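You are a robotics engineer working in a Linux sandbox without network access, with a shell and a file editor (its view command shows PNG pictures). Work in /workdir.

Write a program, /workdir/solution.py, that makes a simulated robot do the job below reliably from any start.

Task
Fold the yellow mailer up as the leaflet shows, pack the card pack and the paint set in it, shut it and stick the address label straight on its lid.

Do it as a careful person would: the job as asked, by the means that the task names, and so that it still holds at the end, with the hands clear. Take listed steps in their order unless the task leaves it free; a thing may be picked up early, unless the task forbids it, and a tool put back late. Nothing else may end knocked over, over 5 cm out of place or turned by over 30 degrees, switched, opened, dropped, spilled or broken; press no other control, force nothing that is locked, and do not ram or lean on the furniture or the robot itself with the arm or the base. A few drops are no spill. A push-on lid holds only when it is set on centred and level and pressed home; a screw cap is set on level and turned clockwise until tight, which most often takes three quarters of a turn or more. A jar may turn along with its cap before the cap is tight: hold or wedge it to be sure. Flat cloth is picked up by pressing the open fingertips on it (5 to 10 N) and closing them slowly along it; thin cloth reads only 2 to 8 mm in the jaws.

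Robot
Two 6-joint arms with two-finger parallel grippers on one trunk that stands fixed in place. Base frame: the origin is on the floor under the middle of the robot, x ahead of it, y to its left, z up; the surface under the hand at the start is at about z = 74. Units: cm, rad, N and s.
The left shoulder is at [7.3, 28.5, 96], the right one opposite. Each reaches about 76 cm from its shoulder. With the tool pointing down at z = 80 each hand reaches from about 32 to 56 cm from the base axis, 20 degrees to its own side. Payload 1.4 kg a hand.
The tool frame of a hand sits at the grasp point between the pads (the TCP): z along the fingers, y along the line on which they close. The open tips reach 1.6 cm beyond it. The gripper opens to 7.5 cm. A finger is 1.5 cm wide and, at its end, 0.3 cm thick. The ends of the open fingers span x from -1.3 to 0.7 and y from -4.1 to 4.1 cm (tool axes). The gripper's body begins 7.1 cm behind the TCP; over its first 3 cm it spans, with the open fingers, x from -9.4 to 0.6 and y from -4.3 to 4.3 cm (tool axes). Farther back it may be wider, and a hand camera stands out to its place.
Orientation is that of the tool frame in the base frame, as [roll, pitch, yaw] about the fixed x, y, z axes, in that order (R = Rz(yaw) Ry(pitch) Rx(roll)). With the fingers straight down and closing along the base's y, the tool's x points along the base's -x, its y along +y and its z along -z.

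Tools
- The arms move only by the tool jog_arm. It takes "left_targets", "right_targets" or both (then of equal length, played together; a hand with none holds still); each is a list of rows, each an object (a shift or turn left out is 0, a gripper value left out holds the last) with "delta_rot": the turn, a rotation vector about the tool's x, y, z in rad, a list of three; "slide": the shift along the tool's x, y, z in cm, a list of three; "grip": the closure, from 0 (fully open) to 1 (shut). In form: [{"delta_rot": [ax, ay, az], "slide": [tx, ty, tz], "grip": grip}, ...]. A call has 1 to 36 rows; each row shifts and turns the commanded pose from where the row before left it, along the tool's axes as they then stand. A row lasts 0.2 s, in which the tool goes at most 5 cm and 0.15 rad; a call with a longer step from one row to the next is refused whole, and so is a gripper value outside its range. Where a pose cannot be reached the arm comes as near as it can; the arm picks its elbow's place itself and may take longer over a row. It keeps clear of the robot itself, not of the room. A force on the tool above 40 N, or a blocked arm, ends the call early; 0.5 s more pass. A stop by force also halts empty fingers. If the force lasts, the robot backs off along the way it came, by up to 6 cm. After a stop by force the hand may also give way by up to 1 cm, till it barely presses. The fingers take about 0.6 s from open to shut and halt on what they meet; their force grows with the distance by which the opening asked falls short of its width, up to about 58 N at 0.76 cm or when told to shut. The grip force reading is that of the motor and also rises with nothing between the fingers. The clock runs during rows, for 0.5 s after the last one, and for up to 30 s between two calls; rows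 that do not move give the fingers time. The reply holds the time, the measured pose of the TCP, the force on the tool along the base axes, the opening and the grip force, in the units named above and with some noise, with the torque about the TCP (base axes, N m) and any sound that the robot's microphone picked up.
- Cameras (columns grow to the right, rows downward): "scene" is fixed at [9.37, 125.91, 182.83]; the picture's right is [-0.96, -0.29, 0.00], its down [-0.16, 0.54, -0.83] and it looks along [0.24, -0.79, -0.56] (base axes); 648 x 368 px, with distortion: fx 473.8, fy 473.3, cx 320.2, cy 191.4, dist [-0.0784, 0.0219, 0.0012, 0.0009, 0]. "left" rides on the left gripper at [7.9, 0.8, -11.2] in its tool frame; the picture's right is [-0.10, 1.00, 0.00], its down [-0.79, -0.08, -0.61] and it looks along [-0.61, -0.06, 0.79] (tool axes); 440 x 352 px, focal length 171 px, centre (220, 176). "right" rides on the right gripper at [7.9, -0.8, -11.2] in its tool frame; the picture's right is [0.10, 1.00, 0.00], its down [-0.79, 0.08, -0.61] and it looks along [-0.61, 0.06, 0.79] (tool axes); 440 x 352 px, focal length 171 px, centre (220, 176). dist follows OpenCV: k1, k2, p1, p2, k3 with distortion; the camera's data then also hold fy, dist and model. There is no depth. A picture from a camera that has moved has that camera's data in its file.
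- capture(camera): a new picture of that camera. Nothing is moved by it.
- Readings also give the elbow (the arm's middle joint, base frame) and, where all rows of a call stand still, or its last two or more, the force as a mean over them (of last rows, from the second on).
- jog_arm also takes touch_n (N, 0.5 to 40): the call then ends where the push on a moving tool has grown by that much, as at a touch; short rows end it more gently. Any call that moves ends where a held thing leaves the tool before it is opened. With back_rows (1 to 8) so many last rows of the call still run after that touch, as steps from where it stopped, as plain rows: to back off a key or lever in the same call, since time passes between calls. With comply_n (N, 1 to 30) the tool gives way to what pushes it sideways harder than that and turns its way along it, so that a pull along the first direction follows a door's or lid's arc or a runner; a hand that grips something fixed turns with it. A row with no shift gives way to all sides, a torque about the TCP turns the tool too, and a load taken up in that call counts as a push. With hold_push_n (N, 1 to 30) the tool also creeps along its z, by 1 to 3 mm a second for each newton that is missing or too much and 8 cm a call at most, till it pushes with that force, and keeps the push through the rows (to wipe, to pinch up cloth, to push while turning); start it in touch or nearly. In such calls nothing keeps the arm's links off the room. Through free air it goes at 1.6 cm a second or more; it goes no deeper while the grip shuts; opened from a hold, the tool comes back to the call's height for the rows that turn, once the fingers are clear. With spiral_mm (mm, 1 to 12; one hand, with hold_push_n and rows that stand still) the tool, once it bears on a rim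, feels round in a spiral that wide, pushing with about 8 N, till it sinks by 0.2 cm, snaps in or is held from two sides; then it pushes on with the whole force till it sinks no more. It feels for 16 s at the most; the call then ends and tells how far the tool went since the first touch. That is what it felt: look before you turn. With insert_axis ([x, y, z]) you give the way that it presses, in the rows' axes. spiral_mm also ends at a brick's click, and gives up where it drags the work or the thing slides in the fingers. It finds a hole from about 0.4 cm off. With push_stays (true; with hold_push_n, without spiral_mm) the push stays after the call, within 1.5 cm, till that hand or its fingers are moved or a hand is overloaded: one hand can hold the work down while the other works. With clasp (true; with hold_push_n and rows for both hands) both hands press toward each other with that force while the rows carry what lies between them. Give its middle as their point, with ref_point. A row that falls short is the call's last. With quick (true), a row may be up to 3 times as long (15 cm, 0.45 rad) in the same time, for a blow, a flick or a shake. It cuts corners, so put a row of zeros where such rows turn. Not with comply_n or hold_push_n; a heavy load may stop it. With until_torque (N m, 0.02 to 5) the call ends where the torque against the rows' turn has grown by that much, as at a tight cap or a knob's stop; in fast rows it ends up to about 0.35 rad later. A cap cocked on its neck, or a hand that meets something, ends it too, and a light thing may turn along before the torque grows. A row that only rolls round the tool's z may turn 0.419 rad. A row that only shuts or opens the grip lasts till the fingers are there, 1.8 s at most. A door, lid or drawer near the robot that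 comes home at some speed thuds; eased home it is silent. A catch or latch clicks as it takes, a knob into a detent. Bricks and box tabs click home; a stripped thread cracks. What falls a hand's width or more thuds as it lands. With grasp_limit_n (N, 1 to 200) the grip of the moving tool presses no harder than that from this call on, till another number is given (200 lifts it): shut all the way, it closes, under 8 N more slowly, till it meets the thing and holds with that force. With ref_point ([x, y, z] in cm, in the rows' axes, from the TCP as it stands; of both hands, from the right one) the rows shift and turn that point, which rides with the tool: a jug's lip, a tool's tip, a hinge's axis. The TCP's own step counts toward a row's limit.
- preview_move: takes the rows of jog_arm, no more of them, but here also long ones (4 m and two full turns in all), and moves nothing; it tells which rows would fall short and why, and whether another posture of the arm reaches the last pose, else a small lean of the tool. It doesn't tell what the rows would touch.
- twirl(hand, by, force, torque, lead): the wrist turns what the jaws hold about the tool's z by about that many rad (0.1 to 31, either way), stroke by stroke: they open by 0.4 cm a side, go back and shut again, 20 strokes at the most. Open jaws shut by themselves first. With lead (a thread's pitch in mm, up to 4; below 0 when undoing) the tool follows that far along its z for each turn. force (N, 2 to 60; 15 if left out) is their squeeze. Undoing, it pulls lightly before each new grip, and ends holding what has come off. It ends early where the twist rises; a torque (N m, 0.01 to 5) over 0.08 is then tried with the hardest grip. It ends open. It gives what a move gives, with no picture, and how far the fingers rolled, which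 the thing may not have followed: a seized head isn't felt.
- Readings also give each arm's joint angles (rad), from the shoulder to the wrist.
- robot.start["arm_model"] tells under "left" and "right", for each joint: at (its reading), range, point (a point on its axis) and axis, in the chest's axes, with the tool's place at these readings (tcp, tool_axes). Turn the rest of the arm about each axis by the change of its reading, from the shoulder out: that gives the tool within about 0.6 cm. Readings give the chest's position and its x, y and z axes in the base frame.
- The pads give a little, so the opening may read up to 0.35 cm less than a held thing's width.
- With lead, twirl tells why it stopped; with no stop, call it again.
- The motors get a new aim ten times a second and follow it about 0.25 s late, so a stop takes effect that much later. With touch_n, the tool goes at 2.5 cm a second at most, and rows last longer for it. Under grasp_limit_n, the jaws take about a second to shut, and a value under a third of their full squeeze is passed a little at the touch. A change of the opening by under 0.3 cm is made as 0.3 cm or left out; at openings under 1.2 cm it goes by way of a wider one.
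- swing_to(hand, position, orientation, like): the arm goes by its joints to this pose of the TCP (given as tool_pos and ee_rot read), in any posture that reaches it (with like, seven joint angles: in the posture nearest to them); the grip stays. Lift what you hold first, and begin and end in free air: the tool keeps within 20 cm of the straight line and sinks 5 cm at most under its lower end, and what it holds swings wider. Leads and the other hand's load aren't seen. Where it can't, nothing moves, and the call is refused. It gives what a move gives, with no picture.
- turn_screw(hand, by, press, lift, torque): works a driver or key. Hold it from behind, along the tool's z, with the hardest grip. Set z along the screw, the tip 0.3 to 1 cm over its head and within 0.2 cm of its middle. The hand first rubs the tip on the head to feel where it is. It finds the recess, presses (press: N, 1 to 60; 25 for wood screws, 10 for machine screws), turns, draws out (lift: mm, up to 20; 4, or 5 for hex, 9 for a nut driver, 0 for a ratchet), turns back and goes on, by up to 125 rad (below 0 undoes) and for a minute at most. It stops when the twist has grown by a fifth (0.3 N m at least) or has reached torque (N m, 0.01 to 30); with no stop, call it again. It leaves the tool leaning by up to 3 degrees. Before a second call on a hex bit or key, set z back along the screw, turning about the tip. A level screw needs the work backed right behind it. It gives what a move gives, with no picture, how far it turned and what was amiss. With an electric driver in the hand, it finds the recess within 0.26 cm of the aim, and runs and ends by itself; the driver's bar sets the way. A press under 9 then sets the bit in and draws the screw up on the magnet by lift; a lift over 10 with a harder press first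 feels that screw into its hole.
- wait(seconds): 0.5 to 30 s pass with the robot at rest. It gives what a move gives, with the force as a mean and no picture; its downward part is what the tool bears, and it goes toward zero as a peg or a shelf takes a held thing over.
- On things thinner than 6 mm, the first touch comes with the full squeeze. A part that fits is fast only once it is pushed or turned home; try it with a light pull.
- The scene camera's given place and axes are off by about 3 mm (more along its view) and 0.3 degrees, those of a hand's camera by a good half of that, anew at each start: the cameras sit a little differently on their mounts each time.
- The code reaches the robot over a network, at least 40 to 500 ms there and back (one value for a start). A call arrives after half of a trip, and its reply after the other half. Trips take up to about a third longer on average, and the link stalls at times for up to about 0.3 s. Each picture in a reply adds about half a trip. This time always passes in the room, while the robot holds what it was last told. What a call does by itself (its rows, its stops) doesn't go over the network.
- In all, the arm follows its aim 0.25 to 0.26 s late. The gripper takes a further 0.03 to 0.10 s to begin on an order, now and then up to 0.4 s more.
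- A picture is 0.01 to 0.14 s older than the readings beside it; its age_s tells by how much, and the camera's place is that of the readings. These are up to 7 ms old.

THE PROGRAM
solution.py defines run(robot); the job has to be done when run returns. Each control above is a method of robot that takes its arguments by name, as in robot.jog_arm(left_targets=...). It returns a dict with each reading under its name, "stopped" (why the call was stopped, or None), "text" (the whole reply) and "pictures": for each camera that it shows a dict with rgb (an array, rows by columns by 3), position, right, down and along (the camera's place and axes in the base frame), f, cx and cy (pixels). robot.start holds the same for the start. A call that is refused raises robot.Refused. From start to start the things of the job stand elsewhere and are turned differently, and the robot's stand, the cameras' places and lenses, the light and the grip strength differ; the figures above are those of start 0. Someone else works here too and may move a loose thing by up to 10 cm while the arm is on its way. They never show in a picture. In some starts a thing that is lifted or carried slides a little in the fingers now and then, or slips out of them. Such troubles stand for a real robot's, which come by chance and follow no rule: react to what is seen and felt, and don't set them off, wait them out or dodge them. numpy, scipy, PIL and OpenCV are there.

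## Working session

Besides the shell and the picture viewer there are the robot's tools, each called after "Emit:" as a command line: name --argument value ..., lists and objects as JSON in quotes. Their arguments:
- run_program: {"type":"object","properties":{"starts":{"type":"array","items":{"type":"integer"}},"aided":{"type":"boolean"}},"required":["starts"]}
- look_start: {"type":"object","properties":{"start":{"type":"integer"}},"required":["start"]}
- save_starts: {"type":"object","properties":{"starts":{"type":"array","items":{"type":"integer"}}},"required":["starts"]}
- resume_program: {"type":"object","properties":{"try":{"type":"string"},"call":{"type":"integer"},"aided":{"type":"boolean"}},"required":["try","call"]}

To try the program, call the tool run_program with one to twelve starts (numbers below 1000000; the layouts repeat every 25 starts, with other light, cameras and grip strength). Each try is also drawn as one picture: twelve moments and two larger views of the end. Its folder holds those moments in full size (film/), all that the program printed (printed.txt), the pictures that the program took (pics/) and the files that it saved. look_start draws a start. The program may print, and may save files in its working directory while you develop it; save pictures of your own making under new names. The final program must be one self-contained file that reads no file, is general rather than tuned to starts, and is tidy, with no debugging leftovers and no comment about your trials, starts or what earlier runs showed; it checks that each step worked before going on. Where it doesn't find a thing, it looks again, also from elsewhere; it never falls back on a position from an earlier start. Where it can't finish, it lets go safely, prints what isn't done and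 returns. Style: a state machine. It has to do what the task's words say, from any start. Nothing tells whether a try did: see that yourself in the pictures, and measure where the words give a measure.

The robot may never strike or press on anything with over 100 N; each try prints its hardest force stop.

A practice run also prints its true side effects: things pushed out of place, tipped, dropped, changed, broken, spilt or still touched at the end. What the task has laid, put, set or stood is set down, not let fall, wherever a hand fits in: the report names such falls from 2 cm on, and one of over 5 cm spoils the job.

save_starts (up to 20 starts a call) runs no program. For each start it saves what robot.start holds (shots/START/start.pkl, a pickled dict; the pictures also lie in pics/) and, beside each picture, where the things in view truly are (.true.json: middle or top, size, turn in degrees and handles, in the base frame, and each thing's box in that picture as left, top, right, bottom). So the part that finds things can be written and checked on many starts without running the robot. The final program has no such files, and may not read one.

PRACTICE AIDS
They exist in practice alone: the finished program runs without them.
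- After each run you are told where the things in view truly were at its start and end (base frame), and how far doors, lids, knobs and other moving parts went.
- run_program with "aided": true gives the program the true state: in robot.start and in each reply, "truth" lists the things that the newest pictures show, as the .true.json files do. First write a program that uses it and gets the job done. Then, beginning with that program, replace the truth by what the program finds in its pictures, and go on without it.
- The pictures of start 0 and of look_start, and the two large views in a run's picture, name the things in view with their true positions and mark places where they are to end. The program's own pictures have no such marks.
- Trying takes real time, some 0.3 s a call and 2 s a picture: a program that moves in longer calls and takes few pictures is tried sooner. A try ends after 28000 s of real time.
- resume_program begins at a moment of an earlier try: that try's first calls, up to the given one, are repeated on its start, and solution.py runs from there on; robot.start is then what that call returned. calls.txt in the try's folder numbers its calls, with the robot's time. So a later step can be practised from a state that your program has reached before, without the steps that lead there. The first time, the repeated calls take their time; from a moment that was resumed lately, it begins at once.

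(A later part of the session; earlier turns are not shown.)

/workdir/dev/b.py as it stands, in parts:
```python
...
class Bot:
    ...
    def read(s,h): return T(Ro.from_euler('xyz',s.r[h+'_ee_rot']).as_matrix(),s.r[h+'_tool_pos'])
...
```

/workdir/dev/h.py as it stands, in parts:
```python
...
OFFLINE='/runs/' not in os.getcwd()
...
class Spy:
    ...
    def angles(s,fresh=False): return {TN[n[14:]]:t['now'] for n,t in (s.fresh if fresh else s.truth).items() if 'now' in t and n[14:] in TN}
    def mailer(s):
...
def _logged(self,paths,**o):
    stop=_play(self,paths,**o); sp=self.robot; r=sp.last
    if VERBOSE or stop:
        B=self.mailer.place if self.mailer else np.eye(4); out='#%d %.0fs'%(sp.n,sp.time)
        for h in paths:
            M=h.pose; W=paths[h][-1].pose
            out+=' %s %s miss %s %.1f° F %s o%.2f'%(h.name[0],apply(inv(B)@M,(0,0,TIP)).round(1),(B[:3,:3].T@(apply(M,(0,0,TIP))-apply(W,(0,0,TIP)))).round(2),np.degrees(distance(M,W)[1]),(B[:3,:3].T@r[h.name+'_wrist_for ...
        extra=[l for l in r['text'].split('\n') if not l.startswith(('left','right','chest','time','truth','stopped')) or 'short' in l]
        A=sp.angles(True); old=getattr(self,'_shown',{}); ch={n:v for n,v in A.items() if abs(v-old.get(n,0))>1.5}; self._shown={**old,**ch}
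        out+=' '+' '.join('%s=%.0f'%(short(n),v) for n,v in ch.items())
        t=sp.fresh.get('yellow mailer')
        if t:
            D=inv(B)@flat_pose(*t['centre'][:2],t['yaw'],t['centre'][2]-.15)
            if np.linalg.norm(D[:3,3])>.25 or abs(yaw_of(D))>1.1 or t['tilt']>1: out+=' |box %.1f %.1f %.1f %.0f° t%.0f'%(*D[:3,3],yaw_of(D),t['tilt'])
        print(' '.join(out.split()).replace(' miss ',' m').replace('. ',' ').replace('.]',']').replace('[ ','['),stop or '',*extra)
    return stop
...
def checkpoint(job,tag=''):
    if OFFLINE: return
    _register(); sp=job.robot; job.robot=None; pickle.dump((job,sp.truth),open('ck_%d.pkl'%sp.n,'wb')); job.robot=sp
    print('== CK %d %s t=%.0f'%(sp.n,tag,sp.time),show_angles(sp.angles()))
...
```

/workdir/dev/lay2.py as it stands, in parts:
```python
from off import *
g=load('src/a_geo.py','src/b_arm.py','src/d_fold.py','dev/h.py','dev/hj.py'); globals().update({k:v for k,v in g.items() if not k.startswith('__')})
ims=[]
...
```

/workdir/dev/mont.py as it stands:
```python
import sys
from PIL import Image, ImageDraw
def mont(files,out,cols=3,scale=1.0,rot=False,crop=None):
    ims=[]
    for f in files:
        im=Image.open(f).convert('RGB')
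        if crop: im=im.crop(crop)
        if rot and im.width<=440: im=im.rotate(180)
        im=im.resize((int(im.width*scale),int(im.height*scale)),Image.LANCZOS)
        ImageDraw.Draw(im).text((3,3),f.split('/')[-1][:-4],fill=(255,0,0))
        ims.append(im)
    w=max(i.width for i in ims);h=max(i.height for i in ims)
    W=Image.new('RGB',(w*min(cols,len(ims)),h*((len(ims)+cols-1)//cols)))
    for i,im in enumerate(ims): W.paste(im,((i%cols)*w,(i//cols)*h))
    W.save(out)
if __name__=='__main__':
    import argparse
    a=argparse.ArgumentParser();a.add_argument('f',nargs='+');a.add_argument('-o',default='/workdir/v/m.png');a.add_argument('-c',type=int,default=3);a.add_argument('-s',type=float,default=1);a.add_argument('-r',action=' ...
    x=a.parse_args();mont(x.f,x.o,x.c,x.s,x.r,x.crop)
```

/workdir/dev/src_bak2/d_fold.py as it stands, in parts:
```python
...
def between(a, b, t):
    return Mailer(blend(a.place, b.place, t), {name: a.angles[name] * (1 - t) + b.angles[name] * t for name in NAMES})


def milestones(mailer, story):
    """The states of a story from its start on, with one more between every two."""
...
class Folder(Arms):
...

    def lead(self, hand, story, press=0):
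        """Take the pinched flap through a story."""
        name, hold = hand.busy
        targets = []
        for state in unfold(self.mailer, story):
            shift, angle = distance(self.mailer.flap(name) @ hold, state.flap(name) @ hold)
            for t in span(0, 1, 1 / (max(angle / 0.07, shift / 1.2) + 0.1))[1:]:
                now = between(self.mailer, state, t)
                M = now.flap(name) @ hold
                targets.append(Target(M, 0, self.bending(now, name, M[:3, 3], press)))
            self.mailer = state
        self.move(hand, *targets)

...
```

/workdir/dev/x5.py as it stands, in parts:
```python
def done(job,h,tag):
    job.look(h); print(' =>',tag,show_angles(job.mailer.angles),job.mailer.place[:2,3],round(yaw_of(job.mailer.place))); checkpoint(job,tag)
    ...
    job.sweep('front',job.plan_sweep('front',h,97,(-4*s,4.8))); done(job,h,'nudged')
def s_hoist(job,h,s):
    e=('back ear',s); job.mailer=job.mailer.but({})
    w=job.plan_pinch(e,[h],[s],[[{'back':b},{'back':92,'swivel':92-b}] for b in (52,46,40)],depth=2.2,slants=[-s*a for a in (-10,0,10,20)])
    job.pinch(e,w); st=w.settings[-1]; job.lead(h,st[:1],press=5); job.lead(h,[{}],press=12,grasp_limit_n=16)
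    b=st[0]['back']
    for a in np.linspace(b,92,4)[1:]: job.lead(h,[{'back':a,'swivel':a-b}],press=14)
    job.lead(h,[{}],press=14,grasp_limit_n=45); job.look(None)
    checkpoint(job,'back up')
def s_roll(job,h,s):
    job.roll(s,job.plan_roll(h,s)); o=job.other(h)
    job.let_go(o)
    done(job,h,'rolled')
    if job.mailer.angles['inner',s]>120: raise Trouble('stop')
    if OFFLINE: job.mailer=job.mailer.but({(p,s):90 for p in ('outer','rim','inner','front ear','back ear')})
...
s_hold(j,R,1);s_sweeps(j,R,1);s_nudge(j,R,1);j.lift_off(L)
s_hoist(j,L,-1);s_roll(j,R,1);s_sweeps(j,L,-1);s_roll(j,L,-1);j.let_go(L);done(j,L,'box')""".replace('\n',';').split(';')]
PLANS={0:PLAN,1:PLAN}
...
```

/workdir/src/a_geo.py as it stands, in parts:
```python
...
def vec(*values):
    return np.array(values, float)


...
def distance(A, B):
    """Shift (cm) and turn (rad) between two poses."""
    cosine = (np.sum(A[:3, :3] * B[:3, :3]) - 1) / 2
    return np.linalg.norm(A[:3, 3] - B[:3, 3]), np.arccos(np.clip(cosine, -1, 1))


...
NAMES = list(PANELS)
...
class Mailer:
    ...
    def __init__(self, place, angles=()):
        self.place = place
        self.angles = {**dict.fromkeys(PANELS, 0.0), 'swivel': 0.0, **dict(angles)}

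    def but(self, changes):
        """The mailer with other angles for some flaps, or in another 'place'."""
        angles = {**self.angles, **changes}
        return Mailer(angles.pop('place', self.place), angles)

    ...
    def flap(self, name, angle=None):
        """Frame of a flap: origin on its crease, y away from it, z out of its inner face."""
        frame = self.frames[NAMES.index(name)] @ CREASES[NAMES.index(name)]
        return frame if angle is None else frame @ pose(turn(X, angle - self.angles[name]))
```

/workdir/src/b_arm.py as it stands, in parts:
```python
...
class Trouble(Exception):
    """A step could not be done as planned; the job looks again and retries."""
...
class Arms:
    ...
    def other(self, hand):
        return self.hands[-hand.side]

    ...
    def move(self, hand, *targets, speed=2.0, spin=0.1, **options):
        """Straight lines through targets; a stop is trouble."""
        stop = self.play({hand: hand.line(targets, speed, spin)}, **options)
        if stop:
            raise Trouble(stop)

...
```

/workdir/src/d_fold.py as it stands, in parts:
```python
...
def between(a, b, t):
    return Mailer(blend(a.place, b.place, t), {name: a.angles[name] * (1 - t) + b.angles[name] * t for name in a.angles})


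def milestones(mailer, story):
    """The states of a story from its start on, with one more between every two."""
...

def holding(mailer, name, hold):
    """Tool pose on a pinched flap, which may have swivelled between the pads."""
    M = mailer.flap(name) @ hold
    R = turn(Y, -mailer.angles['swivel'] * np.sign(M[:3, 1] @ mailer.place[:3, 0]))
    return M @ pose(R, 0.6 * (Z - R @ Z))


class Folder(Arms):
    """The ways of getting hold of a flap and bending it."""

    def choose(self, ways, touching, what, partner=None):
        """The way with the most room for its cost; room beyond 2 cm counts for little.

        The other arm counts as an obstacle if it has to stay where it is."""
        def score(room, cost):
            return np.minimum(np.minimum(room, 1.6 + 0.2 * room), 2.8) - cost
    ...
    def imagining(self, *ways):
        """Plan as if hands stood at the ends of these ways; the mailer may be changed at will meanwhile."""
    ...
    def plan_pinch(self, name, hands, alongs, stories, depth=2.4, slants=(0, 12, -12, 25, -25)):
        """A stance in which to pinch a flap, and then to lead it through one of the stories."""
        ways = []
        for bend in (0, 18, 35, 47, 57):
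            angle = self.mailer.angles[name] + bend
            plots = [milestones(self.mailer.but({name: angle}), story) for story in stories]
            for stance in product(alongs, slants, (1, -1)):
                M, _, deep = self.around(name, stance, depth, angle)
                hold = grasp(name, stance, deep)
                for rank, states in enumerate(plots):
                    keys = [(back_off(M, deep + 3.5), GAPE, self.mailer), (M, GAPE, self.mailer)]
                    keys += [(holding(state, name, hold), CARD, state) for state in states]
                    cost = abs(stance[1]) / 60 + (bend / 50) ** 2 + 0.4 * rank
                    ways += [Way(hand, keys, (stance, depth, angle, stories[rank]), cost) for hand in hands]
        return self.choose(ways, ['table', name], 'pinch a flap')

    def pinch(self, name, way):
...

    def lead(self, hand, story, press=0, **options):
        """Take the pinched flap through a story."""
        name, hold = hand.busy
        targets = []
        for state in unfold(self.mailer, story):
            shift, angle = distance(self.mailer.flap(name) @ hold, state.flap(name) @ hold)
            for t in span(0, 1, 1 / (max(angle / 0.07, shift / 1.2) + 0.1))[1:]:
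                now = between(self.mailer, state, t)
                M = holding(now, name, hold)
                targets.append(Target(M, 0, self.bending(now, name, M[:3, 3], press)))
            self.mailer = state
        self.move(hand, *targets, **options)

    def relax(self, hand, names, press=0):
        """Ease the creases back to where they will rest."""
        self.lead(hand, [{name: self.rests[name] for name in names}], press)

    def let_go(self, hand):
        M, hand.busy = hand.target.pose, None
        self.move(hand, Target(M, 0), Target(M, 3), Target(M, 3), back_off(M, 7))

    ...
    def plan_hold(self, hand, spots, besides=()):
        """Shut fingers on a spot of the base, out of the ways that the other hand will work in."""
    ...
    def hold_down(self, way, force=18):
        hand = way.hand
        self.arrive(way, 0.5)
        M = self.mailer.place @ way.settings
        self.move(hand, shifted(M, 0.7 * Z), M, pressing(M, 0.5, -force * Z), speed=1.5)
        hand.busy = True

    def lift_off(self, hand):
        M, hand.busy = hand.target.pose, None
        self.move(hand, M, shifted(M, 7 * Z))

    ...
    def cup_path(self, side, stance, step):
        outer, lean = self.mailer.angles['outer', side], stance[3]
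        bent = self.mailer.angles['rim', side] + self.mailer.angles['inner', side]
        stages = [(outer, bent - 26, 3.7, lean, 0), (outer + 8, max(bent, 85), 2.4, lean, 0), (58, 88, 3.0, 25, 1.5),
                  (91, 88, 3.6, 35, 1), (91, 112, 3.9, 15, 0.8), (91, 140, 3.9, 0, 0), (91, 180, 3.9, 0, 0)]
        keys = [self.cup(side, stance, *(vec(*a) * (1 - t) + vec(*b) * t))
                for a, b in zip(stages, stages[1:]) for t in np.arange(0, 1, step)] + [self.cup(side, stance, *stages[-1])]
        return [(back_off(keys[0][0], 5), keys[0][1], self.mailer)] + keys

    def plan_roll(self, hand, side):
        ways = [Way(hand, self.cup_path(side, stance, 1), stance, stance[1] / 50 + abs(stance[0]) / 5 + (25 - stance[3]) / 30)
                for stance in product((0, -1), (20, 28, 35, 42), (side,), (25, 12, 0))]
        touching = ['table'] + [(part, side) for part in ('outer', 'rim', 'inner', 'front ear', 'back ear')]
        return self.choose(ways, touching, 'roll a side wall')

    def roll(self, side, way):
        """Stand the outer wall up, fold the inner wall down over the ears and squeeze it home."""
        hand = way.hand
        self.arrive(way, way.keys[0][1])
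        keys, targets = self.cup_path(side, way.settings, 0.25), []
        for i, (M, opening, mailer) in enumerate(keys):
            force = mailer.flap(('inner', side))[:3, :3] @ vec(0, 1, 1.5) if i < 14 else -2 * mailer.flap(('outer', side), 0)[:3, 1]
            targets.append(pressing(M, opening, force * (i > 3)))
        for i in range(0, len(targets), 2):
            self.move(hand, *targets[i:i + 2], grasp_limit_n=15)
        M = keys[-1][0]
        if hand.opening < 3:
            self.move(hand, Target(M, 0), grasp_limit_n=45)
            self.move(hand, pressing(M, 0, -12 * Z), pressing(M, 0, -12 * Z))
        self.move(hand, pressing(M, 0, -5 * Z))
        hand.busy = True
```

```bash
cd /workdir; dev/lg 038_start1 | cut -c1-185 | head -40; tail -3 runs/038_start1/out.txt; tail -5 runs/038_start1/calls.txt | cut -c1-300
```

```text
 > pinch a flap left ((-1, 0, -1), 2.2, 79.8, (ba=52, ba=92 sw=40)) cost 2.1 k4 Lfe/body:0.9 table/cam:1.3
#214 329s l [-10.9 7.9 2.4] m[-0.21 -0.15 -0.51] 0.7° F [1 4 -0] o1.43 Lbe=60 
#215 331s l [-10.7 7.8 2.4] m[0.26 -0.23 -0.46] 0.9° F [1 -1 2] o0.88 Lbe=65 |box -0.3 -0.0 0.0 -0° t0 
#216 332s l [-9.8 7.6 3.2] m[-0.21 -0.37 -0.18] 0.7° F [-1 -5 1] o0.21 Lbe=79 |box -0.6 -0.1 0.2 -0° t1 
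#218 337s l [-10 4.2 3.1] m[-0.43 -0.42 -0.67] 1.6° F [-0 -0 6] o0.21 ba=51 |box -0.6 -0.6 -0.1 1° t0 
#219 338s l [-10 4.1 3.2] m[-0.43 -0.48 -0.57] 1.4° F [-1 2 10] o0.25 |box -0.6 -0.6 -0.1 1° t0 
#220 340s l [-9.8 4.8 3.6] m[-0.17 1.05 0.44] 4.1° F [0 2 0] o0.27 |box -0.0 0.5 0.3 3° t4 stopped in row 4 (left hand): the arm was blocked; the comm
TROUBLE stopped in row 4 (left hand): the arm was blocked; the commanded pose is now the measured one
#219 338s l [-10 4.1 3.2] m[-0.43 -0.48 -0.57] 1.4° F [-1 2 10] o0.25 |box -0.6 -0.6 -0.1 1° t0 
#220 340s l [-9.8 4.8 3.6] m[-0.17 1.05 0.44] 4.1° F [0 2 0] o0.27 |box -0.0 0.5 0.3 3° t4 stopped in row 4 (left hand): the arm was blocked; the commanded pose is now the measured one stops so far: 1
TROUBLE stopped in row 4 (left hand): the arm was blocked; the commanded pose is now the measured one
216 332.0 s jog_arm
217 333.1 s wait
218 336.6 s jog_arm
219 337.6 s jog_arm
220 339.5 s jog_arm
```

```bash
cd /workdir; python3 - <<'E'
p='dev/h.py'; s=open(p).read()
s=s.replace("        extra=[l for l","            d=distance(h.commanded,h.read)\n            if d[0]>3: out+=' lag%.1f/%.2f'%d\n        extra=[l for l")
open(p,'w').write(s)
p='dev/x5.py'; s=open(p).read()
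s=s.replace("press=12,grasp_limit_n=16","press=8,grasp_limit_n=16").replace("press=14","press=9")
open(p,'w').write(s)
E
dev/mk dev/x5.py
```

```text
(no output)
```

Emit:
resume_program --try "037_start1" --call 206 --aided true

```text
start 1: the program ran to its end; ended at 400 s after 58 calls; force stops 0; side effects: none; picture: runs/039_start1/film.png
truly, at the start (base frame, cm): yellow mailer middle [36.7, 1.4, 74.1], turned -88.0 degrees; card pack middle [44.5, -31.8, 76.0], turned -172.0 degrees; yellow mailer inside top [37.1, 1.4, 74.3], turned -88.0 degrees; paint set middle [45.1, -41.8, 76.0], turned -179.0 degrees; address label middle [42.7, 30.3, 81.5], turned -73.0 degrees; yellow mailer left front ear middle [27.6, 12.8, 74.1], turned to -0.0 degrees (shut 90.0, open 0.0); yellow mailer left outer wall middle [36.4, 13.8, 74.1], turned to -0.0 degrees (shut 90.0, open 0.0); yellow mailer left wall top middle [36.3, 17.2, 74.1], turned to 0.0 degrees (shut 90.0, open 0.0); yellow mailer front wall middle [27.8, 1.2, 74.1], turned to 0.0 degrees (shut 90.0, open 0.0); yellow mailer left inner wall middle [36.2, 20.5, 74.1], turned to 0.0 degrees (shut 90.0, open 0.0); yellow mailer left back ear middle [45.2, 13.3, 74.1], turned to 0.0 degrees (shut 90.0, open 0.0); yellow mailer back wall middle [45.7, 1.7, 74.1], turned to -0.0 degrees (shut 90.0, open 0.0); yellow mailer right inner wall middle [37.2, -17.7, 74.1], turned to 0.0 degrees (shut 90.0, open 0.0); yellow mailer right wall top middle [37.1, -14.3, 74.1], turned to 0.0 degrees (shut 90.0, open 0.0); yellow mailer right front ear middle [28.2, -10.4, 74.1], turned to -0.0 degrees (shut 90.0, open 0.0); yellow mailer right outer wall middle [37.1, -11.0, 74.1], turned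 to -0.0 degrees (shut 90.0, open 0.0)
truly, at the end (base frame, cm): yellow mailer middle [42.0, -7.6, 74.2], turned -123.0 degrees; card pack middle [44.5, -31.8, 76.0], turned -172.0 degrees; yellow mailer inside top [42.3, -7.8, 74.3], turned -123.0 degrees; paint set middle [45.1, -41.8, 76.0], turned -179.0 degrees; address label middle [42.7, 30.3, 81.5], turned -73.0 degrees; yellow mailer front wall middle [36.5, -4.1, 77.1], turned to 78.1 degrees (shut 90.0, open 0.0); yellow mailer right front ear middle [33.2, -13.7, 77.5], turned to 70.6 degrees (shut 90.0, open 0.0); yellow mailer left front ear middle [42.6, 5.8, 77.0], turned to -5.4 degrees (shut 90.0, open 0.0); yellow mailer right outer wall middle [35.3, -18.0, 74.2], turned to -0.0 degrees (shut 90.0, open 0.0); yellow mailer right wall top middle [33.5, -20.9, 74.2], turned to 0.1 degrees (shut 90.0, open 0.0); yellow mailer right back ear middle [43.4, -19.3, 77.7], turned to 88.4 degrees (shut 90.0, open 0.0); yellow mailer right inner wall middle [32.7, -22.1, 76.9], turned to 68.3 degrees (shut 90.0, open 0.0); yellow mailer left inner wall middle [51.3, 6.9, 76.9], turned to 68.4 degrees (shut 90.0, open 0.0); yellow mailer back wall middle [49.3, -12.3, 75.4], turned to 23.9 degrees (shut 90.0, open 0.0); yellow mailer left outer wall middle [48.7, 2.9, 74.2], turned to 0.1 degrees (shut 90.0, open 0.0); yellow mailer left wall top middle [50.5, 5.7, 74.2], turned to -0.5 degrees (shut 90.0, open 0.0)
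truly, parts that move: yellow mailer left front ear turns from 90 (shut) to 0 (open) degrees: -0 at the start, -8.3 to -0 on the way, -5.4 at the end; yellow mailer left outer wall turns from 90 (shut) to 0 (open) degrees: -0 at the start, -0 to 0.2 on the way, 0.1 at the end; yellow mailer left wall top turns from 90 (shut) to 0 (open) degrees: 0 at the start, -0.6 to 0 on the way, -0.5 at the end; yellow mailer front wall turns from 90 (shut) to 0 (open) degrees: 0 at the start, 0 to 82.8 on the way, 78.1 at the end; yellow mailer left inner wall turns from 90 (shut) to 0 (open) degrees: 0 at the start, 0 to 69.2 on the way, 68.4 at the end; yellow mailer left back ear turns from 90 (shut) to 0 (open) degrees: 0 at the start, 0 to 87.7 on the way, 62.1 at the end; yellow mailer back wall turns from 90 (shut) to 0 (open) degrees: -0 at the start, -0.2 to 56.3 on the way, 23.9 at the end; yellow mailer right inner wall turns from 90 (shut) to 0 (open) degrees: 0 at the start, 0 to 118.3 on the way, 68.3 at the end
```

```bash
cd /workdir; dev/lg 039_start1 | cut -c1-185 | head -60
```

```text
 > pinch a flap left ((-1, 0, -1), 2.2, 79.8, (ba=52, ba=92 sw=40)) cost 2.1 k4 Lfe/body:0.9 table/cam:1.3
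#217 332s l [-10.4 7.8 2.7] m[0.5 -0.21 -0.15] 1.1° F [-0 -2 -0] o0.25 Lbe=79 |box -1.0 -0.0 0.0 -0° t0 
#218 333s l [-9.5 7.8 3.5] m[0.03 -0.16 0.05] 0.8° F [-1 -4 -0] o0.21 |box -0.3 0.2 0.4 -0° t2 
#220 338s l [-9.8 4.2 3.1] m[-0.24 -0.4 -0.68] 1.7° F [0 2 5] o0.21 lag3.4/0.11 ba=51 |box -0.4 -0.7 -0.1 1° t0 
#221 339s l [-9.8 4.3 3.2] m[-0.18 -0.38 -0.6 ] 1.4° F [0 0 8] o0.25 lag5.8/0.19 |box -0.4 -0.7 -0.1 1° t0 
#222 340s l [-9.7 4.2 3.2] m[-0.13 0.45 -0.04] 1.8° F [-2 -1 11] o0.27 lag7.3/0.25 |box -0.4 -0.7 -0.1 1° t0 
#223 342s l [-9.7 4 3.1] m[-0.06 1.09 0.72] 3.7° F [-1 1 11] o0.27 lag8.1/0.28 Lbe=82 ba=54 |box -0.4 -0.7 -0.1 1° t0 
#224 343s l [-9.5 4 3.1] m[0.16 1.64 1.65] 5.1° F [-3 -3 16] o0.27 lag8.9/0.31 Lbe=86 ba=56 |box -0.6 -1.0 -0.1 -2° t0 
#225 345s l [-9.4 4 3.1] m[0.18 1.66 1.65] 5.2° F [-3 -4 15] o0.22 lag9.0/0.31 |box -0.7 -1.1 -0.1 -3° t0 
== CK 226 back up t=345 Lfe=-8 fr=82 Li=69 Lbe=86 ba=56 Ri=67 Rfe=88 Rbe=89
 > roll a side wall right (0, 20, 1, 25) cost 0.9 k0 trunk/cam:3.4 goods/finger1:7.2
#231 350s r [17.9 -0.2 3 ] m[0.18 -0.2 -0.26] 0.4° F [1 -0 -1] o0.60 Ri=71 
#232 351s r [15.9 -0.1 3.6] m[-0.41 -0.06 0.27] 1.1° F [3 -1 2] o0.59 Ri=96 Rr=4 Ro=4 
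#233 352s r [14.6 -0 6.1] m[-0.41 -0.02 0.38] 1.3° F [1 -1 -1] o2.65 Ri=91 Rr=2 Ro=-0 
#234 353s r [12.3 -0.1 6.9] m[-0.22 -0.14 0.16] 0.8° F [2 -2 0] o4.49 Ri=99 Ro=5 Rr=5 |box -0.1 -0.2 -0.1 -2° t0 
#235 354s r [10.4 -0.4 6.4] m[0.23 -0.36 -0.21] 0.9° F [2 2 0] o4.80 Lbe=87 Ri=118 Rr=7 |box -0.2 -0.3 -0.1 -2° t0 
#236 356s r [7.8 -0.5 5.5] m[0.36 -0.5 -0.36] 1.3° F [0 1 0] o4.49 Ro=-0 Ri=69 Rr=-0 |box -0.2 -0.3 -0.1 -2° t0 
#237 357s r [6.5 0.2 6.2] m[-1.03 0.16 0.79] 2.6° F [1 -2 1] o4.49 |box -0.2 -0.3 0.0 -2° t0 
#238 358s r [6.4 0.3 5.6] m[-1.27 0.26 0.65] 3.0° F [2 -0 0] o4.20 |box -0.2 -0.3 -0.1 -2° t0 
#239 359s r [6.3 0.4 5.1] m[-1.45 0.36 0.63] 3.3° F [2 -2 2] o3.60 |box -0.2 -0.3 0.0 -2° t0 
#240 360s r [6.4 0.4 4.6] m[-1.55 0.41 0.63] 3.6° F [1 -2 1] o3.00 |box -0.2 -0.3 0.0 -2° t0 
#241 361s r [6.7 0.4 3.6] m[-1.66 0.4 0.57] 3.4° F [1 -3 1] o2.10 |box -0.2 -0.3 -0.1 -2° t0 
#242 363s r [7.2 0.4 2.9] m[-1.67 0.45 0.51] 3.5° F [-2 1 0] o1.40 |box -0.2 -0.3 -0.1 -2° t0 
#243 363s r [8.5 0.2 2.4] m[-0.42 0.21 0.09] 1.0° F [-1 1 0] o0.00 Rfe=84 |box -0.2 -0.3 -0.1 -2° t0 
#244 365s r [10.3 -1.8 0.5] m[1.36 -1.84 -1.88] 4.8° F [0 0 5] o0.00 Rfe=46 |box -0.2 -0.3 -0.1 -2° t0 
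#245 366s r [10.1 -1.5 0.7] m[1.15 -1.55 -1.69] 4.4° F [1 -0 -0] o0.00 Rfe=51 |box -0.2 -0.3 -0.1 -2° t0 
#246 368s l [-9.7 -2.3 5.7] m[0.1 0.27 -0.1 ] 0.2° F [0 2 -1] o3.00 Rfe=64 Lbe=62 fr=80 |box 0.5 -1.6 -0.1 1° t0 
 => rolled fr=80 ba=56 Rfe=64 Rbe=88 Ri=69 Lfe=-8 Lbe=62 Li=68 [37.2  0.2] -94
== CK 248 rolled t=368 Lfe=-8 fr=80 Li=68 Lbe=62 ba=56 Ri=69 Rfe=64 Rbe=88
 > sweep a flap round left (yaw -120 tilt 0, (0.4, 4), 148) cost 0.8 k5 fr/finger0:2.0 other:2.4
#249 377s l [-12.2 -9.5 7.7] m[-0.09 -0.09 0.17] 0.3° F [0 0 1] o0.00 ba=24 
#252 382s l [-5.6 -5.8 3.4] m[0.14 -1.36 -0.09] 3.1° F [-0 1 -0] o0.00 Rfe=70 Lfe=-5 |box 3.9 3.6 0.0 -9° t0 
#254 386s l [-10.7 -3 9.5] m[0.15 -0.21 -0.02] 0.6° F [-1 0 -0] o0.00 |box 3.9 3.6 0.0 -9° t0 
 => swept fr=80 ba=24 Rfe=70 Rbe=88 Ri=68 Lfe=-5 Lbe=62 Li=68 [40.5 -4. ] -103
== CK 256 swept t=386 Lfe=-5 fr=80 Li=68 Lbe=62 ba=24 Ri=68 Rfe=70 Rbe=88
 > sweep a flap round left (yaw -151 tilt 11, (0.4, 4), 148) cost 1.3 k2 Li/finger5:1.7 feeder/body:5.5
#260 395s l [-5.5 -6.1 3.2] m[0.2 -1.57 -0.24] 3.4° F [-0 2 0] o0.00 fr=78 |box 3.3 2.2 0.0 -19° t0 
#262 399s l [-10.3 -3 9.5] m[0.31 -0.21 -0.01] 0.7° F [-1 -2 -2] o0.00 |box 3.2 2.3 0.0 -20° t0 
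 => swept fr=78 ba=24 Rfe=71 Rbe=88 Ri=68 Lfe=-5 Lbe=62 Li=68 [42.  -7.6] -123
== CK 264 swept t=399 Lfe=-5 fr=78 Li=68 Lbe=62 ba=24 Ri=68 Rfe=71 Rbe=88
  best [ 3.9  2.2  2.4  2.8  1.  -0.5] left (yaw 161 tilt 36, (0, 4), 152) other:-0.5 Lfe/cam:1.4
TROUBLE no room to sweep a flap round
```

```bash
cd /workdir; python3 - <<'E'
p='src/d_fold.py'; s=open(p).read()
s=s.replace("""for name in a.angles})


def milestones""","""for name in NAMES})


def milestones""")
a=s.index("def holding("); b=s.index("class Folder")
s=s[:a]+s[b:]
s=s.replace("holding(state, name, hold)","state.flap(name) @ hold").replace("holding(now, name, hold)","now.flap(name) @ hold")
s=s.replace("def lead(self, hand, story, press=0, **options):","def lead(self, hand, story, press=0):").replace("self.move(hand, *targets, **options)","self.move(hand, *targets)")
s=s.replace("""        stages = [(outer, bent - 26, 3.7, lean, 0), (outer + 8, max(bent, 85), 2.4, lean, 0), (58, 88, 3.0, 25, 1.5),
                  (91, 88, 3.6, 35, 1), (91, 112, 3.9, 15, 0.8), (91, 140, 3.9, 0, 0), (91, 180, 3.9, 0, 0)]""",
"""        stages = [(outer, bent - 20, 3.7, lean, 0), (outer + 6, 106, 3.7, lean, 0), (50, 108, 3.7, 25, 1.5),
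                  (91, 108, 3.7, 30, 0.8), (91, 122, 3.7, 15, 0.5), (91, 145, 3.7, 0, 0), (91, 180, 3.7, 0, 0)]""")
s=s.replace("vec(0, 1, 1.5) if i < 14","vec(0, 0.5, 3) if i < 14")
open(p,'w').write(s)
p='src/a_geo.py'; s=open(p).read()
s=s.replace("'swivel': 0.0, ","")
open(p,'w').write(s)
p='dev/x5.py'; s=open(p).read()
a=s.index("def s_hoist"); b=s.index("def s_roll")
s=s[:a]+'''def p_hoist(job,h,s):
    e=('back ear',s); b0=job.mailer.angles['back']
    return job.plan_pinch(e,[h],[s,0],[[{'back':b}] for b in (93,85,77,69,61,53) if b0+35<b<b0+65 or b0>40 and b==93],depth=2.8,slants=[-s*a for a in (0,10,20,30,40,50)])
def s_hold2(job,h,s):
    o=job.other(h); ws=[]
    with job.imagining():
        for b in (0,27,42): job.mailer=job.mailer.but({'back':b}); ws+=[p_hoist(job,h,s)]
    job.hold_down(job.plan_hold(o,[(-x*s,y) for x in (3,5,6.5) for y in (0,-2)],ws),14); checkpoint(job,'held')
def s_hoist(job,h,s):
    e=('back ear',s)
    for k in range(6):
        w=p_hoist(job,h,s)
        job.pinch(e,w); job.lead(h,w.settings[-1],press=3)
        if job.mailer.angles['back']>90: break
        job.relax(h,['back',e],2); job.let_go(h); done(job,h,'hoisted')
    job.lead(h,[{'back':91}],press=11); job.lift_off(job.other(h)); checkpoint(job,'back up')
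'''+s[b:]
s=s.replace("s_hoist(j,L,-1);","s_hold2(j,L,-1);s_hoist(j,L,-1);")
s=s.replace("""    job.roll(s,job.plan_roll(h,s)); o=job.other(h)
    job.let_go(o)
    done(job,h,'rolled')
    if job.mailer.angles['inner',s]>120: raise Trouble('stop')""","""    job.roll(s,job.plan_roll(h,s)); o=job.other(h); done(job,h,'squeezed')
    if not OFFLINE and job.mailer.angles['outer',s]<80: raise Trouble('stop')
    job.let_go(o)
    done(job,h,'rolled')""")
open(p,'w').write(s)
E
sed -i 's/(1, 0.9), range/(1, 0.9), range/' src/d_fold.py; cd dev; ./o x5.py | tail -19; cd ..; dev/mk dev/x5.py
```

```text
 > pinch a flap left ((0, 40, -1), 2.8, 64.92, (ba=93)) cost 1.6 k1 Lw/finger12:1.8 feeder/cam:8.6
 > hold the mailer down right xy 3.4 -0.4 yaw -63 tilt 23 cost 1.3 k1 fr/finger7:2.3 other:3.5
 > pinch a flap left ((-1, 0, -1), 2.8, 82.92, (ba=53)) cost 1.3 k3 Lfe/cam:2.0 table/cam:2.9
 => hoisted fr=93 ba=24 Rfe=86 Rbe=88 Ri=74 Lbe=65 Li=74 [39.  0.] -90
 > pinch a flap left ((0, 20, -1), 2.8, 82.92, (ba=77)) cost 1.6 k3 table/cam:2.3 fr/finger10:2.4
 => hoisted fr=93 ba=38 Rfe=86 Rbe=88 Ri=74 Lbe=65 Li=74 [39.  0.] -90
 > pinch a flap left ((0, 40, -1), 2.8, 64.92, (ba=93)) cost 1.6 k1 Lw/finger12:1.9 leaflet/link0:7.0
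 > roll a side wall right (0, 35, 1, 25) cost 1.8 k7 fr/finger7:1.7 trunk/cam:5.5
 => squeezed fr=93 ba=91 Rfe=86 Rbe=88 Ri=74 Lbe=65 Li=74 [39.  0.] -90
 => rolled fr=93 ba=91 Rfe=86 Rbe=88 Ri=74 Lbe=65 Li=74 [39.  0.] -90
 > sweep a flap round left (yaw 86 tilt 24, (0.4, 4), 148) cost 1.9 k5 fr/finger4:1.3 other:2.1
 => swept fr=93 ba=91 Rfe=90 Rbe=90 Ro=90 Rr=90 Ri=90 Lfe=86 Lbe=65 Li=74 [39.  0.] -90
 > sweep a flap round left (yaw -94 tilt 24, (0, 4), 152) cost 2.4 k5 other:0.8 j6:0.9
 => swept fr=93 ba=91 Rfe=90 Rbe=90 Ro=90 Rr=90 Ri=90 Lfe=86 Lbe=88 Li=74 [39.  0.] -90
 > roll a side wall left (0, 35, -1, 25) cost 2.3 k1 feeder/finger5:1.2 Li/body:5.0
 => squeezed fr=93 ba=91 Rfe=90 Rbe=90 Ro=90 Rr=90 Ri=90 Lfe=86 Lbe=88 Li=74 [39.  0.] -90
 => rolled fr=93 ba=91 Rfe=90 Rbe=90 Ro=90 Rr=90 Ri=90 Lfe=86 Lbe=88 Li=74 [39.  0.] -90
 => box fr=93 ba=91 Rfe=90 Rbe=90 Ro=90 Rr=90 Ri=90 Lfe=90 Lbe=90 Lo=90 Lr=90 Li=90 [39.  0.] -90
cpu 21.184413194656372
```

Emit:
resume_program --try "037_start1" --call 206 --aided true

```text
start 1: the program ran to its end; ended at 428 s after 83 calls; force stops 0; side effects: parcel left back ear is still touched; parcel right side is still touched; parcel right front ear is still touched; picture: runs/040_start1/film.png
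truly, at the start (base frame, cm): yellow mailer middle [36.7, 1.4, 74.1], turned -88.0 degrees; card pack middle [44.5, -31.8, 76.0], turned -172.0 degrees; yellow mailer inside top [37.1, 1.4, 74.3], turned -88.0 degrees; paint set middle [45.1, -41.8, 76.0], turned -179.0 degrees; address label middle [42.7, 30.3, 81.5], turned -73.0 degrees; yellow mailer left front ear middle [27.6, 12.8, 74.1], turned to -0.0 degrees (shut 90.0, open 0.0); yellow mailer left outer wall middle [36.4, 13.8, 74.1], turned to -0.0 degrees (shut 90.0, open 0.0); yellow mailer left wall top middle [36.3, 17.2, 74.1], turned to 0.0 degrees (shut 90.0, open 0.0); yellow mailer front wall middle [27.8, 1.2, 74.1], turned to 0.0 degrees (shut 90.0, open 0.0); yellow mailer left inner wall middle [36.2, 20.5, 74.1], turned to 0.0 degrees (shut 90.0, open 0.0); yellow mailer left back ear middle [45.2, 13.3, 74.1], turned to 0.0 degrees (shut 90.0, open 0.0); yellow mailer back wall middle [45.7, 1.7, 74.1], turned to -0.0 degrees (shut 90.0, open 0.0); yellow mailer right inner wall middle [37.2, -17.7, 74.1], turned to 0.0 degrees (shut 90.0, open 0.0); yellow mailer right wall top middle [37.1, -14.3, 74.1], turned to 0.0 degrees (shut 90.0, open 0.0); yellow mailer right front ear middle [28.2, -10.4, 74.1], turned to -0.0 degrees (shut 90.0, open 0.0); yellow mailer right outer wall middle [37.1, -11.0, 74.1], turned to -0.0 degrees (shut 90.0, open 0.0)
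truly, at the end (base frame, cm): yellow mailer middle [38.9, 0.5, 74.1], turned -85.0 degrees; card pack middle [44.5, -31.8, 76.0], turned -172.0 degrees; yellow mailer inside top [39.3, 0.5, 74.3], turned -85.0 degrees; paint set middle [45.1, -41.8, 76.0], turned -179.0 degrees; address label middle [42.7, 30.3, 81.5], turned -73.0 degrees; yellow mailer left back ear middle [42.0, 11.0, 77.4], turned to 64.0 degrees (shut 90.0, open 0.0); yellow mailer right front ear middle [34.1, -11.4, 77.2], turned to 22.2 degrees (shut 90.0, open 0.0); yellow mailer right outer wall middle [40.0, -11.8, 74.1], turned to 0.0 degrees (shut 90.0, open 0.0); yellow mailer left outer wall middle [37.9, 12.9, 74.2], turned to 0.1 degrees (shut 90.0, open 0.0); yellow mailer left wall top middle [37.6, 16.2, 74.2], turned to -0.5 degrees (shut 90.0, open 0.0); yellow mailer left inner wall middle [37.5, 17.7, 76.9], turned to 68.7 degrees (shut 90.0, open 0.0); yellow mailer right wall top middle [40.3, -15.2, 74.2], turned to 1.1 degrees (shut 90.0, open 0.0); yellow mailer right back ear middle [43.4, -8.2, 77.4], turned to 88.6 degrees (shut 90.0, open 0.0); yellow mailer right inner wall middle [40.4, -16.1, 77.1], turned to 78.0 degrees (shut 90.0, open 0.0); yellow mailer left lid wing middle [46.6, 11.7, 85.7], turned to 0.2 degrees (shut 90.0, open 0.0); yellow mailer left front ear middle [30.8, 11.4, 76.8], turned to -8.3 degrees (shut 90.0, open 0.0)
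truly, parts that move: yellow mailer left front ear turns from 90 (shut) to 0 (open) degrees: -0 at the start, -8.3 to -0 on the way, -8.3 at the end; yellow mailer left outer wall turns from 90 (shut) to 0 (open) degrees: -0 at the start, -0 to 0.1 on the way, 0.1 at the end; yellow mailer left wall top turns from 90 (shut) to 0 (open) degrees: 0 at the start, -0.6 to 0 on the way, -0.5 at the end; yellow mailer front wall turns from 90 (shut) to 0 (open) degrees: 0 at the start, 0 to 82.8 on the way, 80.5 at the end; yellow mailer left inner wall turns from 90 (shut) to 0 (open) degrees: 0 at the start, 0 to 69.2 on the way, 68.7 at the end; yellow mailer left back ear turns from 90 (shut) to 0 (open) degrees: 0 at the start, 0 to 79.6 on the way, 64 at the end; yellow mailer back wall turns from 90 (shut) to 0 (open) degrees: -0 at the start, -0.3 to 83.3 on the way, 81.8 at the end; yellow mailer right inner wall turns from 90 (shut) to 0 (open) degrees: 0 at the start, 0 to 154.8 on the way, 78 at the end
```

```bash
cd /workdir; dev/lg 040_start1 | cut -c1-165 | head -80
```

```text
 > pinch a flap left ((0, 0, -1), 2.8, 79.8, (ba=61)) cost 2.4 k3 Lfe/cam:0.5 table/cam:1.4
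 > pinch a flap left ((0, 30, -1), 2.8, 61.8, (ba=85)) cost 1.6 k3 Lfe/cam:1.7 table/cam:2.3
 > pinch a flap left ((0, 40, -1), 2.8, 79.8, (ba=93)) cost 1.6 k1 Lw/finger12:2.2 leaflet/link0:7.9
 > hold the mailer down right xy 3.5 -2.0 yaw -60 tilt 17 cost 1.3 k8 li/body:2.0 other:3.4
#212 329s r [3 -2.2 0.5] m[-0.03 -0.21 0.07] 0.4° F [1 -0 17] o0.56 lag5.2/0.13 
== CK 212 held t=329 Lfe=-8 fr=83 Li=69 Lbe=62 Ri=67 Rfe=89 Rbe=89
 > pinch a flap left ((0, 0, -1), 2.8, 79.8, (ba=61)) cost 2.4 k3 Lfe/cam:0.5 table/cam:1.4
#219 337s l [-9.5 8.6 2 ] m[1.16 -0.38 -0.34] 2.3° F [1 -4 -0] o0.22 Lbe=77 
#220 338s l [-9.2 8.6 2.1] m[0.3 -0.4 -0.76] 0.8° F [-1 -5 -0] o0.21 Lbe=80 
#222 343s l [-9.8 4.5 3.3] m[-0.35 -0.53 -0.89] 1.9° F [1 2 3] o0.22 ba=60 |box -0.2 -0.5 -0.1 3° t0 
#223 346s l [-10.5 6.6 2.8] m[-0.27 -0.92 -0.91] 4.0° F [1 -3 1] o0.22 Lbe=62 ba=26 |box -0.2 -0.5 -0.1 3° t0 
#224 348s l [-13.4 4.2 8.6] m[0.16 -0.39 -0.59] 0.6° F [1 3 -1] o3.02 ba=23 |box -0.2 -0.5 -0.1 3° t0 
 => hoisted fr=83 ba=23 Rfe=89 Rbe=89 Ri=67 Lfe=-8 Lbe=62 Li=69 [39.4  0.1] -89
== CK 226 hoisted t=348 Lfe=-8 fr=83 Li=69 Lbe=62 ba=23 Ri=67 Rfe=89 Rbe=89
 > pinch a flap left ((0, 20, -1), 2.8, 79.8, (ba=77)) cost 1.9 k3 Lfe/cam:1.7 table/cam:2.2
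#233 356s l [-9.8 7.4 3.2] m[0.92 -0.41 -0.32] 2.0° F [4 4 -0] o0.27 Lbe=77 ba=21 
#234 357s l [-9.4 7.3 3.2] m[0.06 -0.28 -0.77] 1.0° F [-3 -6 -3] o0.21 Lbe=80 
#236 362s l [-9.9 3.5 3 ] m[-0.42 -0.3 -0.77] 1.6° F [0 4 3] o0.21 Lbe=78 ba=74 |box -0.3 -0.2 -0.1 3° t0 
#237 365s l [-10.6 6.1 3.4] m[-0.25 -0.66 -0.71] 3.6° F [1 -3 0] o0.21 Lbe=62 ba=34 |box -0.3 -0.2 -0.1 2° t0 
#238 368s l [-13.7 4.9 9.6] m[-0.24 -0.29 -0.5 ] 1.0° F [0 1 -2] o3.01 ba=30 |box -0.2 -0.2 -0.1 2° t0 
 => hoisted fr=82 ba=30 Rfe=89 Rbe=89 Ri=67 Lfe=-8 Lbe=62 Li=69 [39.2  0.3] -87
== CK 240 hoisted t=368 Lfe=-8 fr=82 Li=69 Lbe=62 ba=30 Ri=67 Rfe=89 Rbe=89
 > pinch a flap left ((0, 30, -1), 2.8, 79.8, (ba=85)) cost 1.8 k3 Lfe/cam:2.2 table/cam:2.5
#249 377s l [-9.9 7 3.7] m[0.88 -0.34 -0.08] 1.8° F [2 -0 -0] o0.27 Lbe=77 ba=28 
#250 378s l [-9.5 7 3.8] m[0.02 -0.13 -0.45] 0.8° F [-1 -2 -2] o0.21 Lbe=79 
#252 383s l [-9.8 3.2 3.2] m[-0.3 -0.04 -0.33] 1.4° F [1 3 5] o0.21 ba=80 |box -0.2 -0.2 -0.1 2° t0 
#253 386s l [-10.4 6.2 3.8] m[-0 -0.19 -0.43] 3.6° F [-1 -2 0] o0.22 Lbe=63 ba=37 |box -0.2 -0.1 -0.1 2° t0 
#254 388s l [-13.1 5.1 10.1] m[0.19 -0.31 -0.44] 1.1° F [-1 -2 -1] o3.02 ba=34 
 => hoisted fr=82 ba=34 Rfe=89 Rbe=89 Ri=67 Lfe=-8 Lbe=62 Li=69 [39.1  0.5] -86
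== CK 256 hoisted t=388 Lfe=-8 fr=82 Li=69 Lbe=62 ba=34 Ri=67 Rfe=89 Rbe=89
 > pinch a flap left ((0, 40, -1), 2.8, 62.5, (ba=93)) cost 1.5 k3 Lfe/cam:2.0 table/cam:2.7
#266 403s l [-10.3 3.2 3.3] m[0.12 0.23 0.19] 3.5° F [-1 5 4] o0.22 ba=83 
#267 404s l [-10.2 3.4 3.4] m[0.2 0.25 0.22] 4.0° F [-1 0 11] o0.22 lag7.8/0.28 ba=82 
#268 406s r [3.4 -2 7.3] m[-0.03 -0.43 -0.08] 0.7° F [-2 3 -2] o0.60 li=-10 
== CK 268 back up t=406 Lfe=-8 fr=82 Li=69 Lbe=64 ba=82 Ri=67 Rfe=89 Rbe=89 li=-10
 > roll a side wall right (0, 35, 1, 25) cost 1.4 k7 fr/finger7:2.6 trunk/cam:6.2
#269 408s r [20.7 -3 6.7] m[-0.04 -0.1 0.23] 0.3° F [-0 2 -1] o0.60 Ri=65 
#273 411s r [17.4 0 4 ] m[0.15 0.02 -0.02] 0.4° F [1 -2 -1] o0.60 Ri=75 Rr=2 Ro=3 
#274 412s r [15 -0.1 4.2] m[-0.81 -0.1 0.34] 1.9° F [2 -1 3] o2.18 Ri=113 Rr=6 
#275 413s r [14.1 -0.7 5 ] m[-0.51 -0.71 -0.24] 2.0° F [2 1 -2] o3.95 Ri=93 Rr=2 Ro=0 
#276 414s r [12.9 -0.7 5.1] m[0.25 -0.72 -0.64] 1.5° F [1 0 -0] o5.14 Ri=100 Ro=2 Rr=4 
#277 415s r [11.2 -0.9 4.4] m[1.22 -0.93 -1.25] 3.9° F [3 -2 2] o4.86 Ri=127 Rfe=93 Rr=8 
#278 416s r [9.2 -1 3.2] m[1.92 -1.04 -1.76] 5.6° F [3 -1 2] o3.99 Rfe=112 Ri=155 
#279 418s r [6.4 -0.1 5.4] m[-1.12 -0.1 0.69] 2.6° F [1 -1 1] o3.70 Rfe=98 fr=80 Ri=79 
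#280 419s r [6.3 0.1 5.6] m[-1.33 0.12 0.94] 3.0° F [1 -1 -1] o3.39 Rfe=89 
#284 423s r [7.3 0.2 3.1] m[-1.62 0.19 0.57] 3.1° F [1 -1 2] o0.99 Rfe=87 Rr=1 
#285 425s r [8.5 0.1 2.9] m[-0.41 0.11 0.36] 1.0° F [0 -0 2] o0.00 Rfe=78 
#286 426s r [9.9 -2.7 0.6] m[1 -2.68 -1.98] 6.2° F [-1 2 9] o0.00 lag4.0/0.13 Rfe=22 Ro=0 
 => squeezed fr=80 ba=82 li=-10 Rfe=22 Rbe=89 Ri=78 Lfe=-8 Lbe=64 Li=69 [38.9  0.5] -85
== CK 289 squeezed t=427 Lfe=-8 fr=80 Li=69 Lbe=64 ba=82 Ri=78 Rfe=22 Rbe=89 li=-10
TROUBLE stop
```

```bash
cd /workdir; ls runs/040_start1/film runs/040_start1/pics | tr '\n' ' '; python3 dev/mont.py $(ls runs/040_start1/film/* | tail -5 | head -4) -c 2 -s 1 -o v/a.png
```

```text
runs/040_start1/film: 00_317s.png 01_327s.png 02_332s.png 03_349s.png 04_351s.png 05_368s.png 06_370s.png 07_388s.png 08_390s.png 09_408s.png 10_427s.png 11_428s.png  runs/040_start1/pics: 245_right.json 245_right.png 249_scene.json 249_scene.png 250_right.json 250_right.png 253_scene.json 253_scene.png 254_left.json 254_left.png 264_scene.json 264_scene.png 265_left.json 265_left.png 267_scene.json 267_scene.png 268_left.json 268_left.png 278_scene.json 278_scene.png 279_left.json 279_left.png 281_scene.json 281_scene.png 282_left.json 282_left.png 294_scene.json 294_scene.png 295_left.json 295_left.png 297_scene.json 297_scene.png 298_left.json 298_left.png 309_scene.json 309_scene.png 310_right.json 310_right.png 327_scene.json 327_scene.png 328_right.json 328_right.png 
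```

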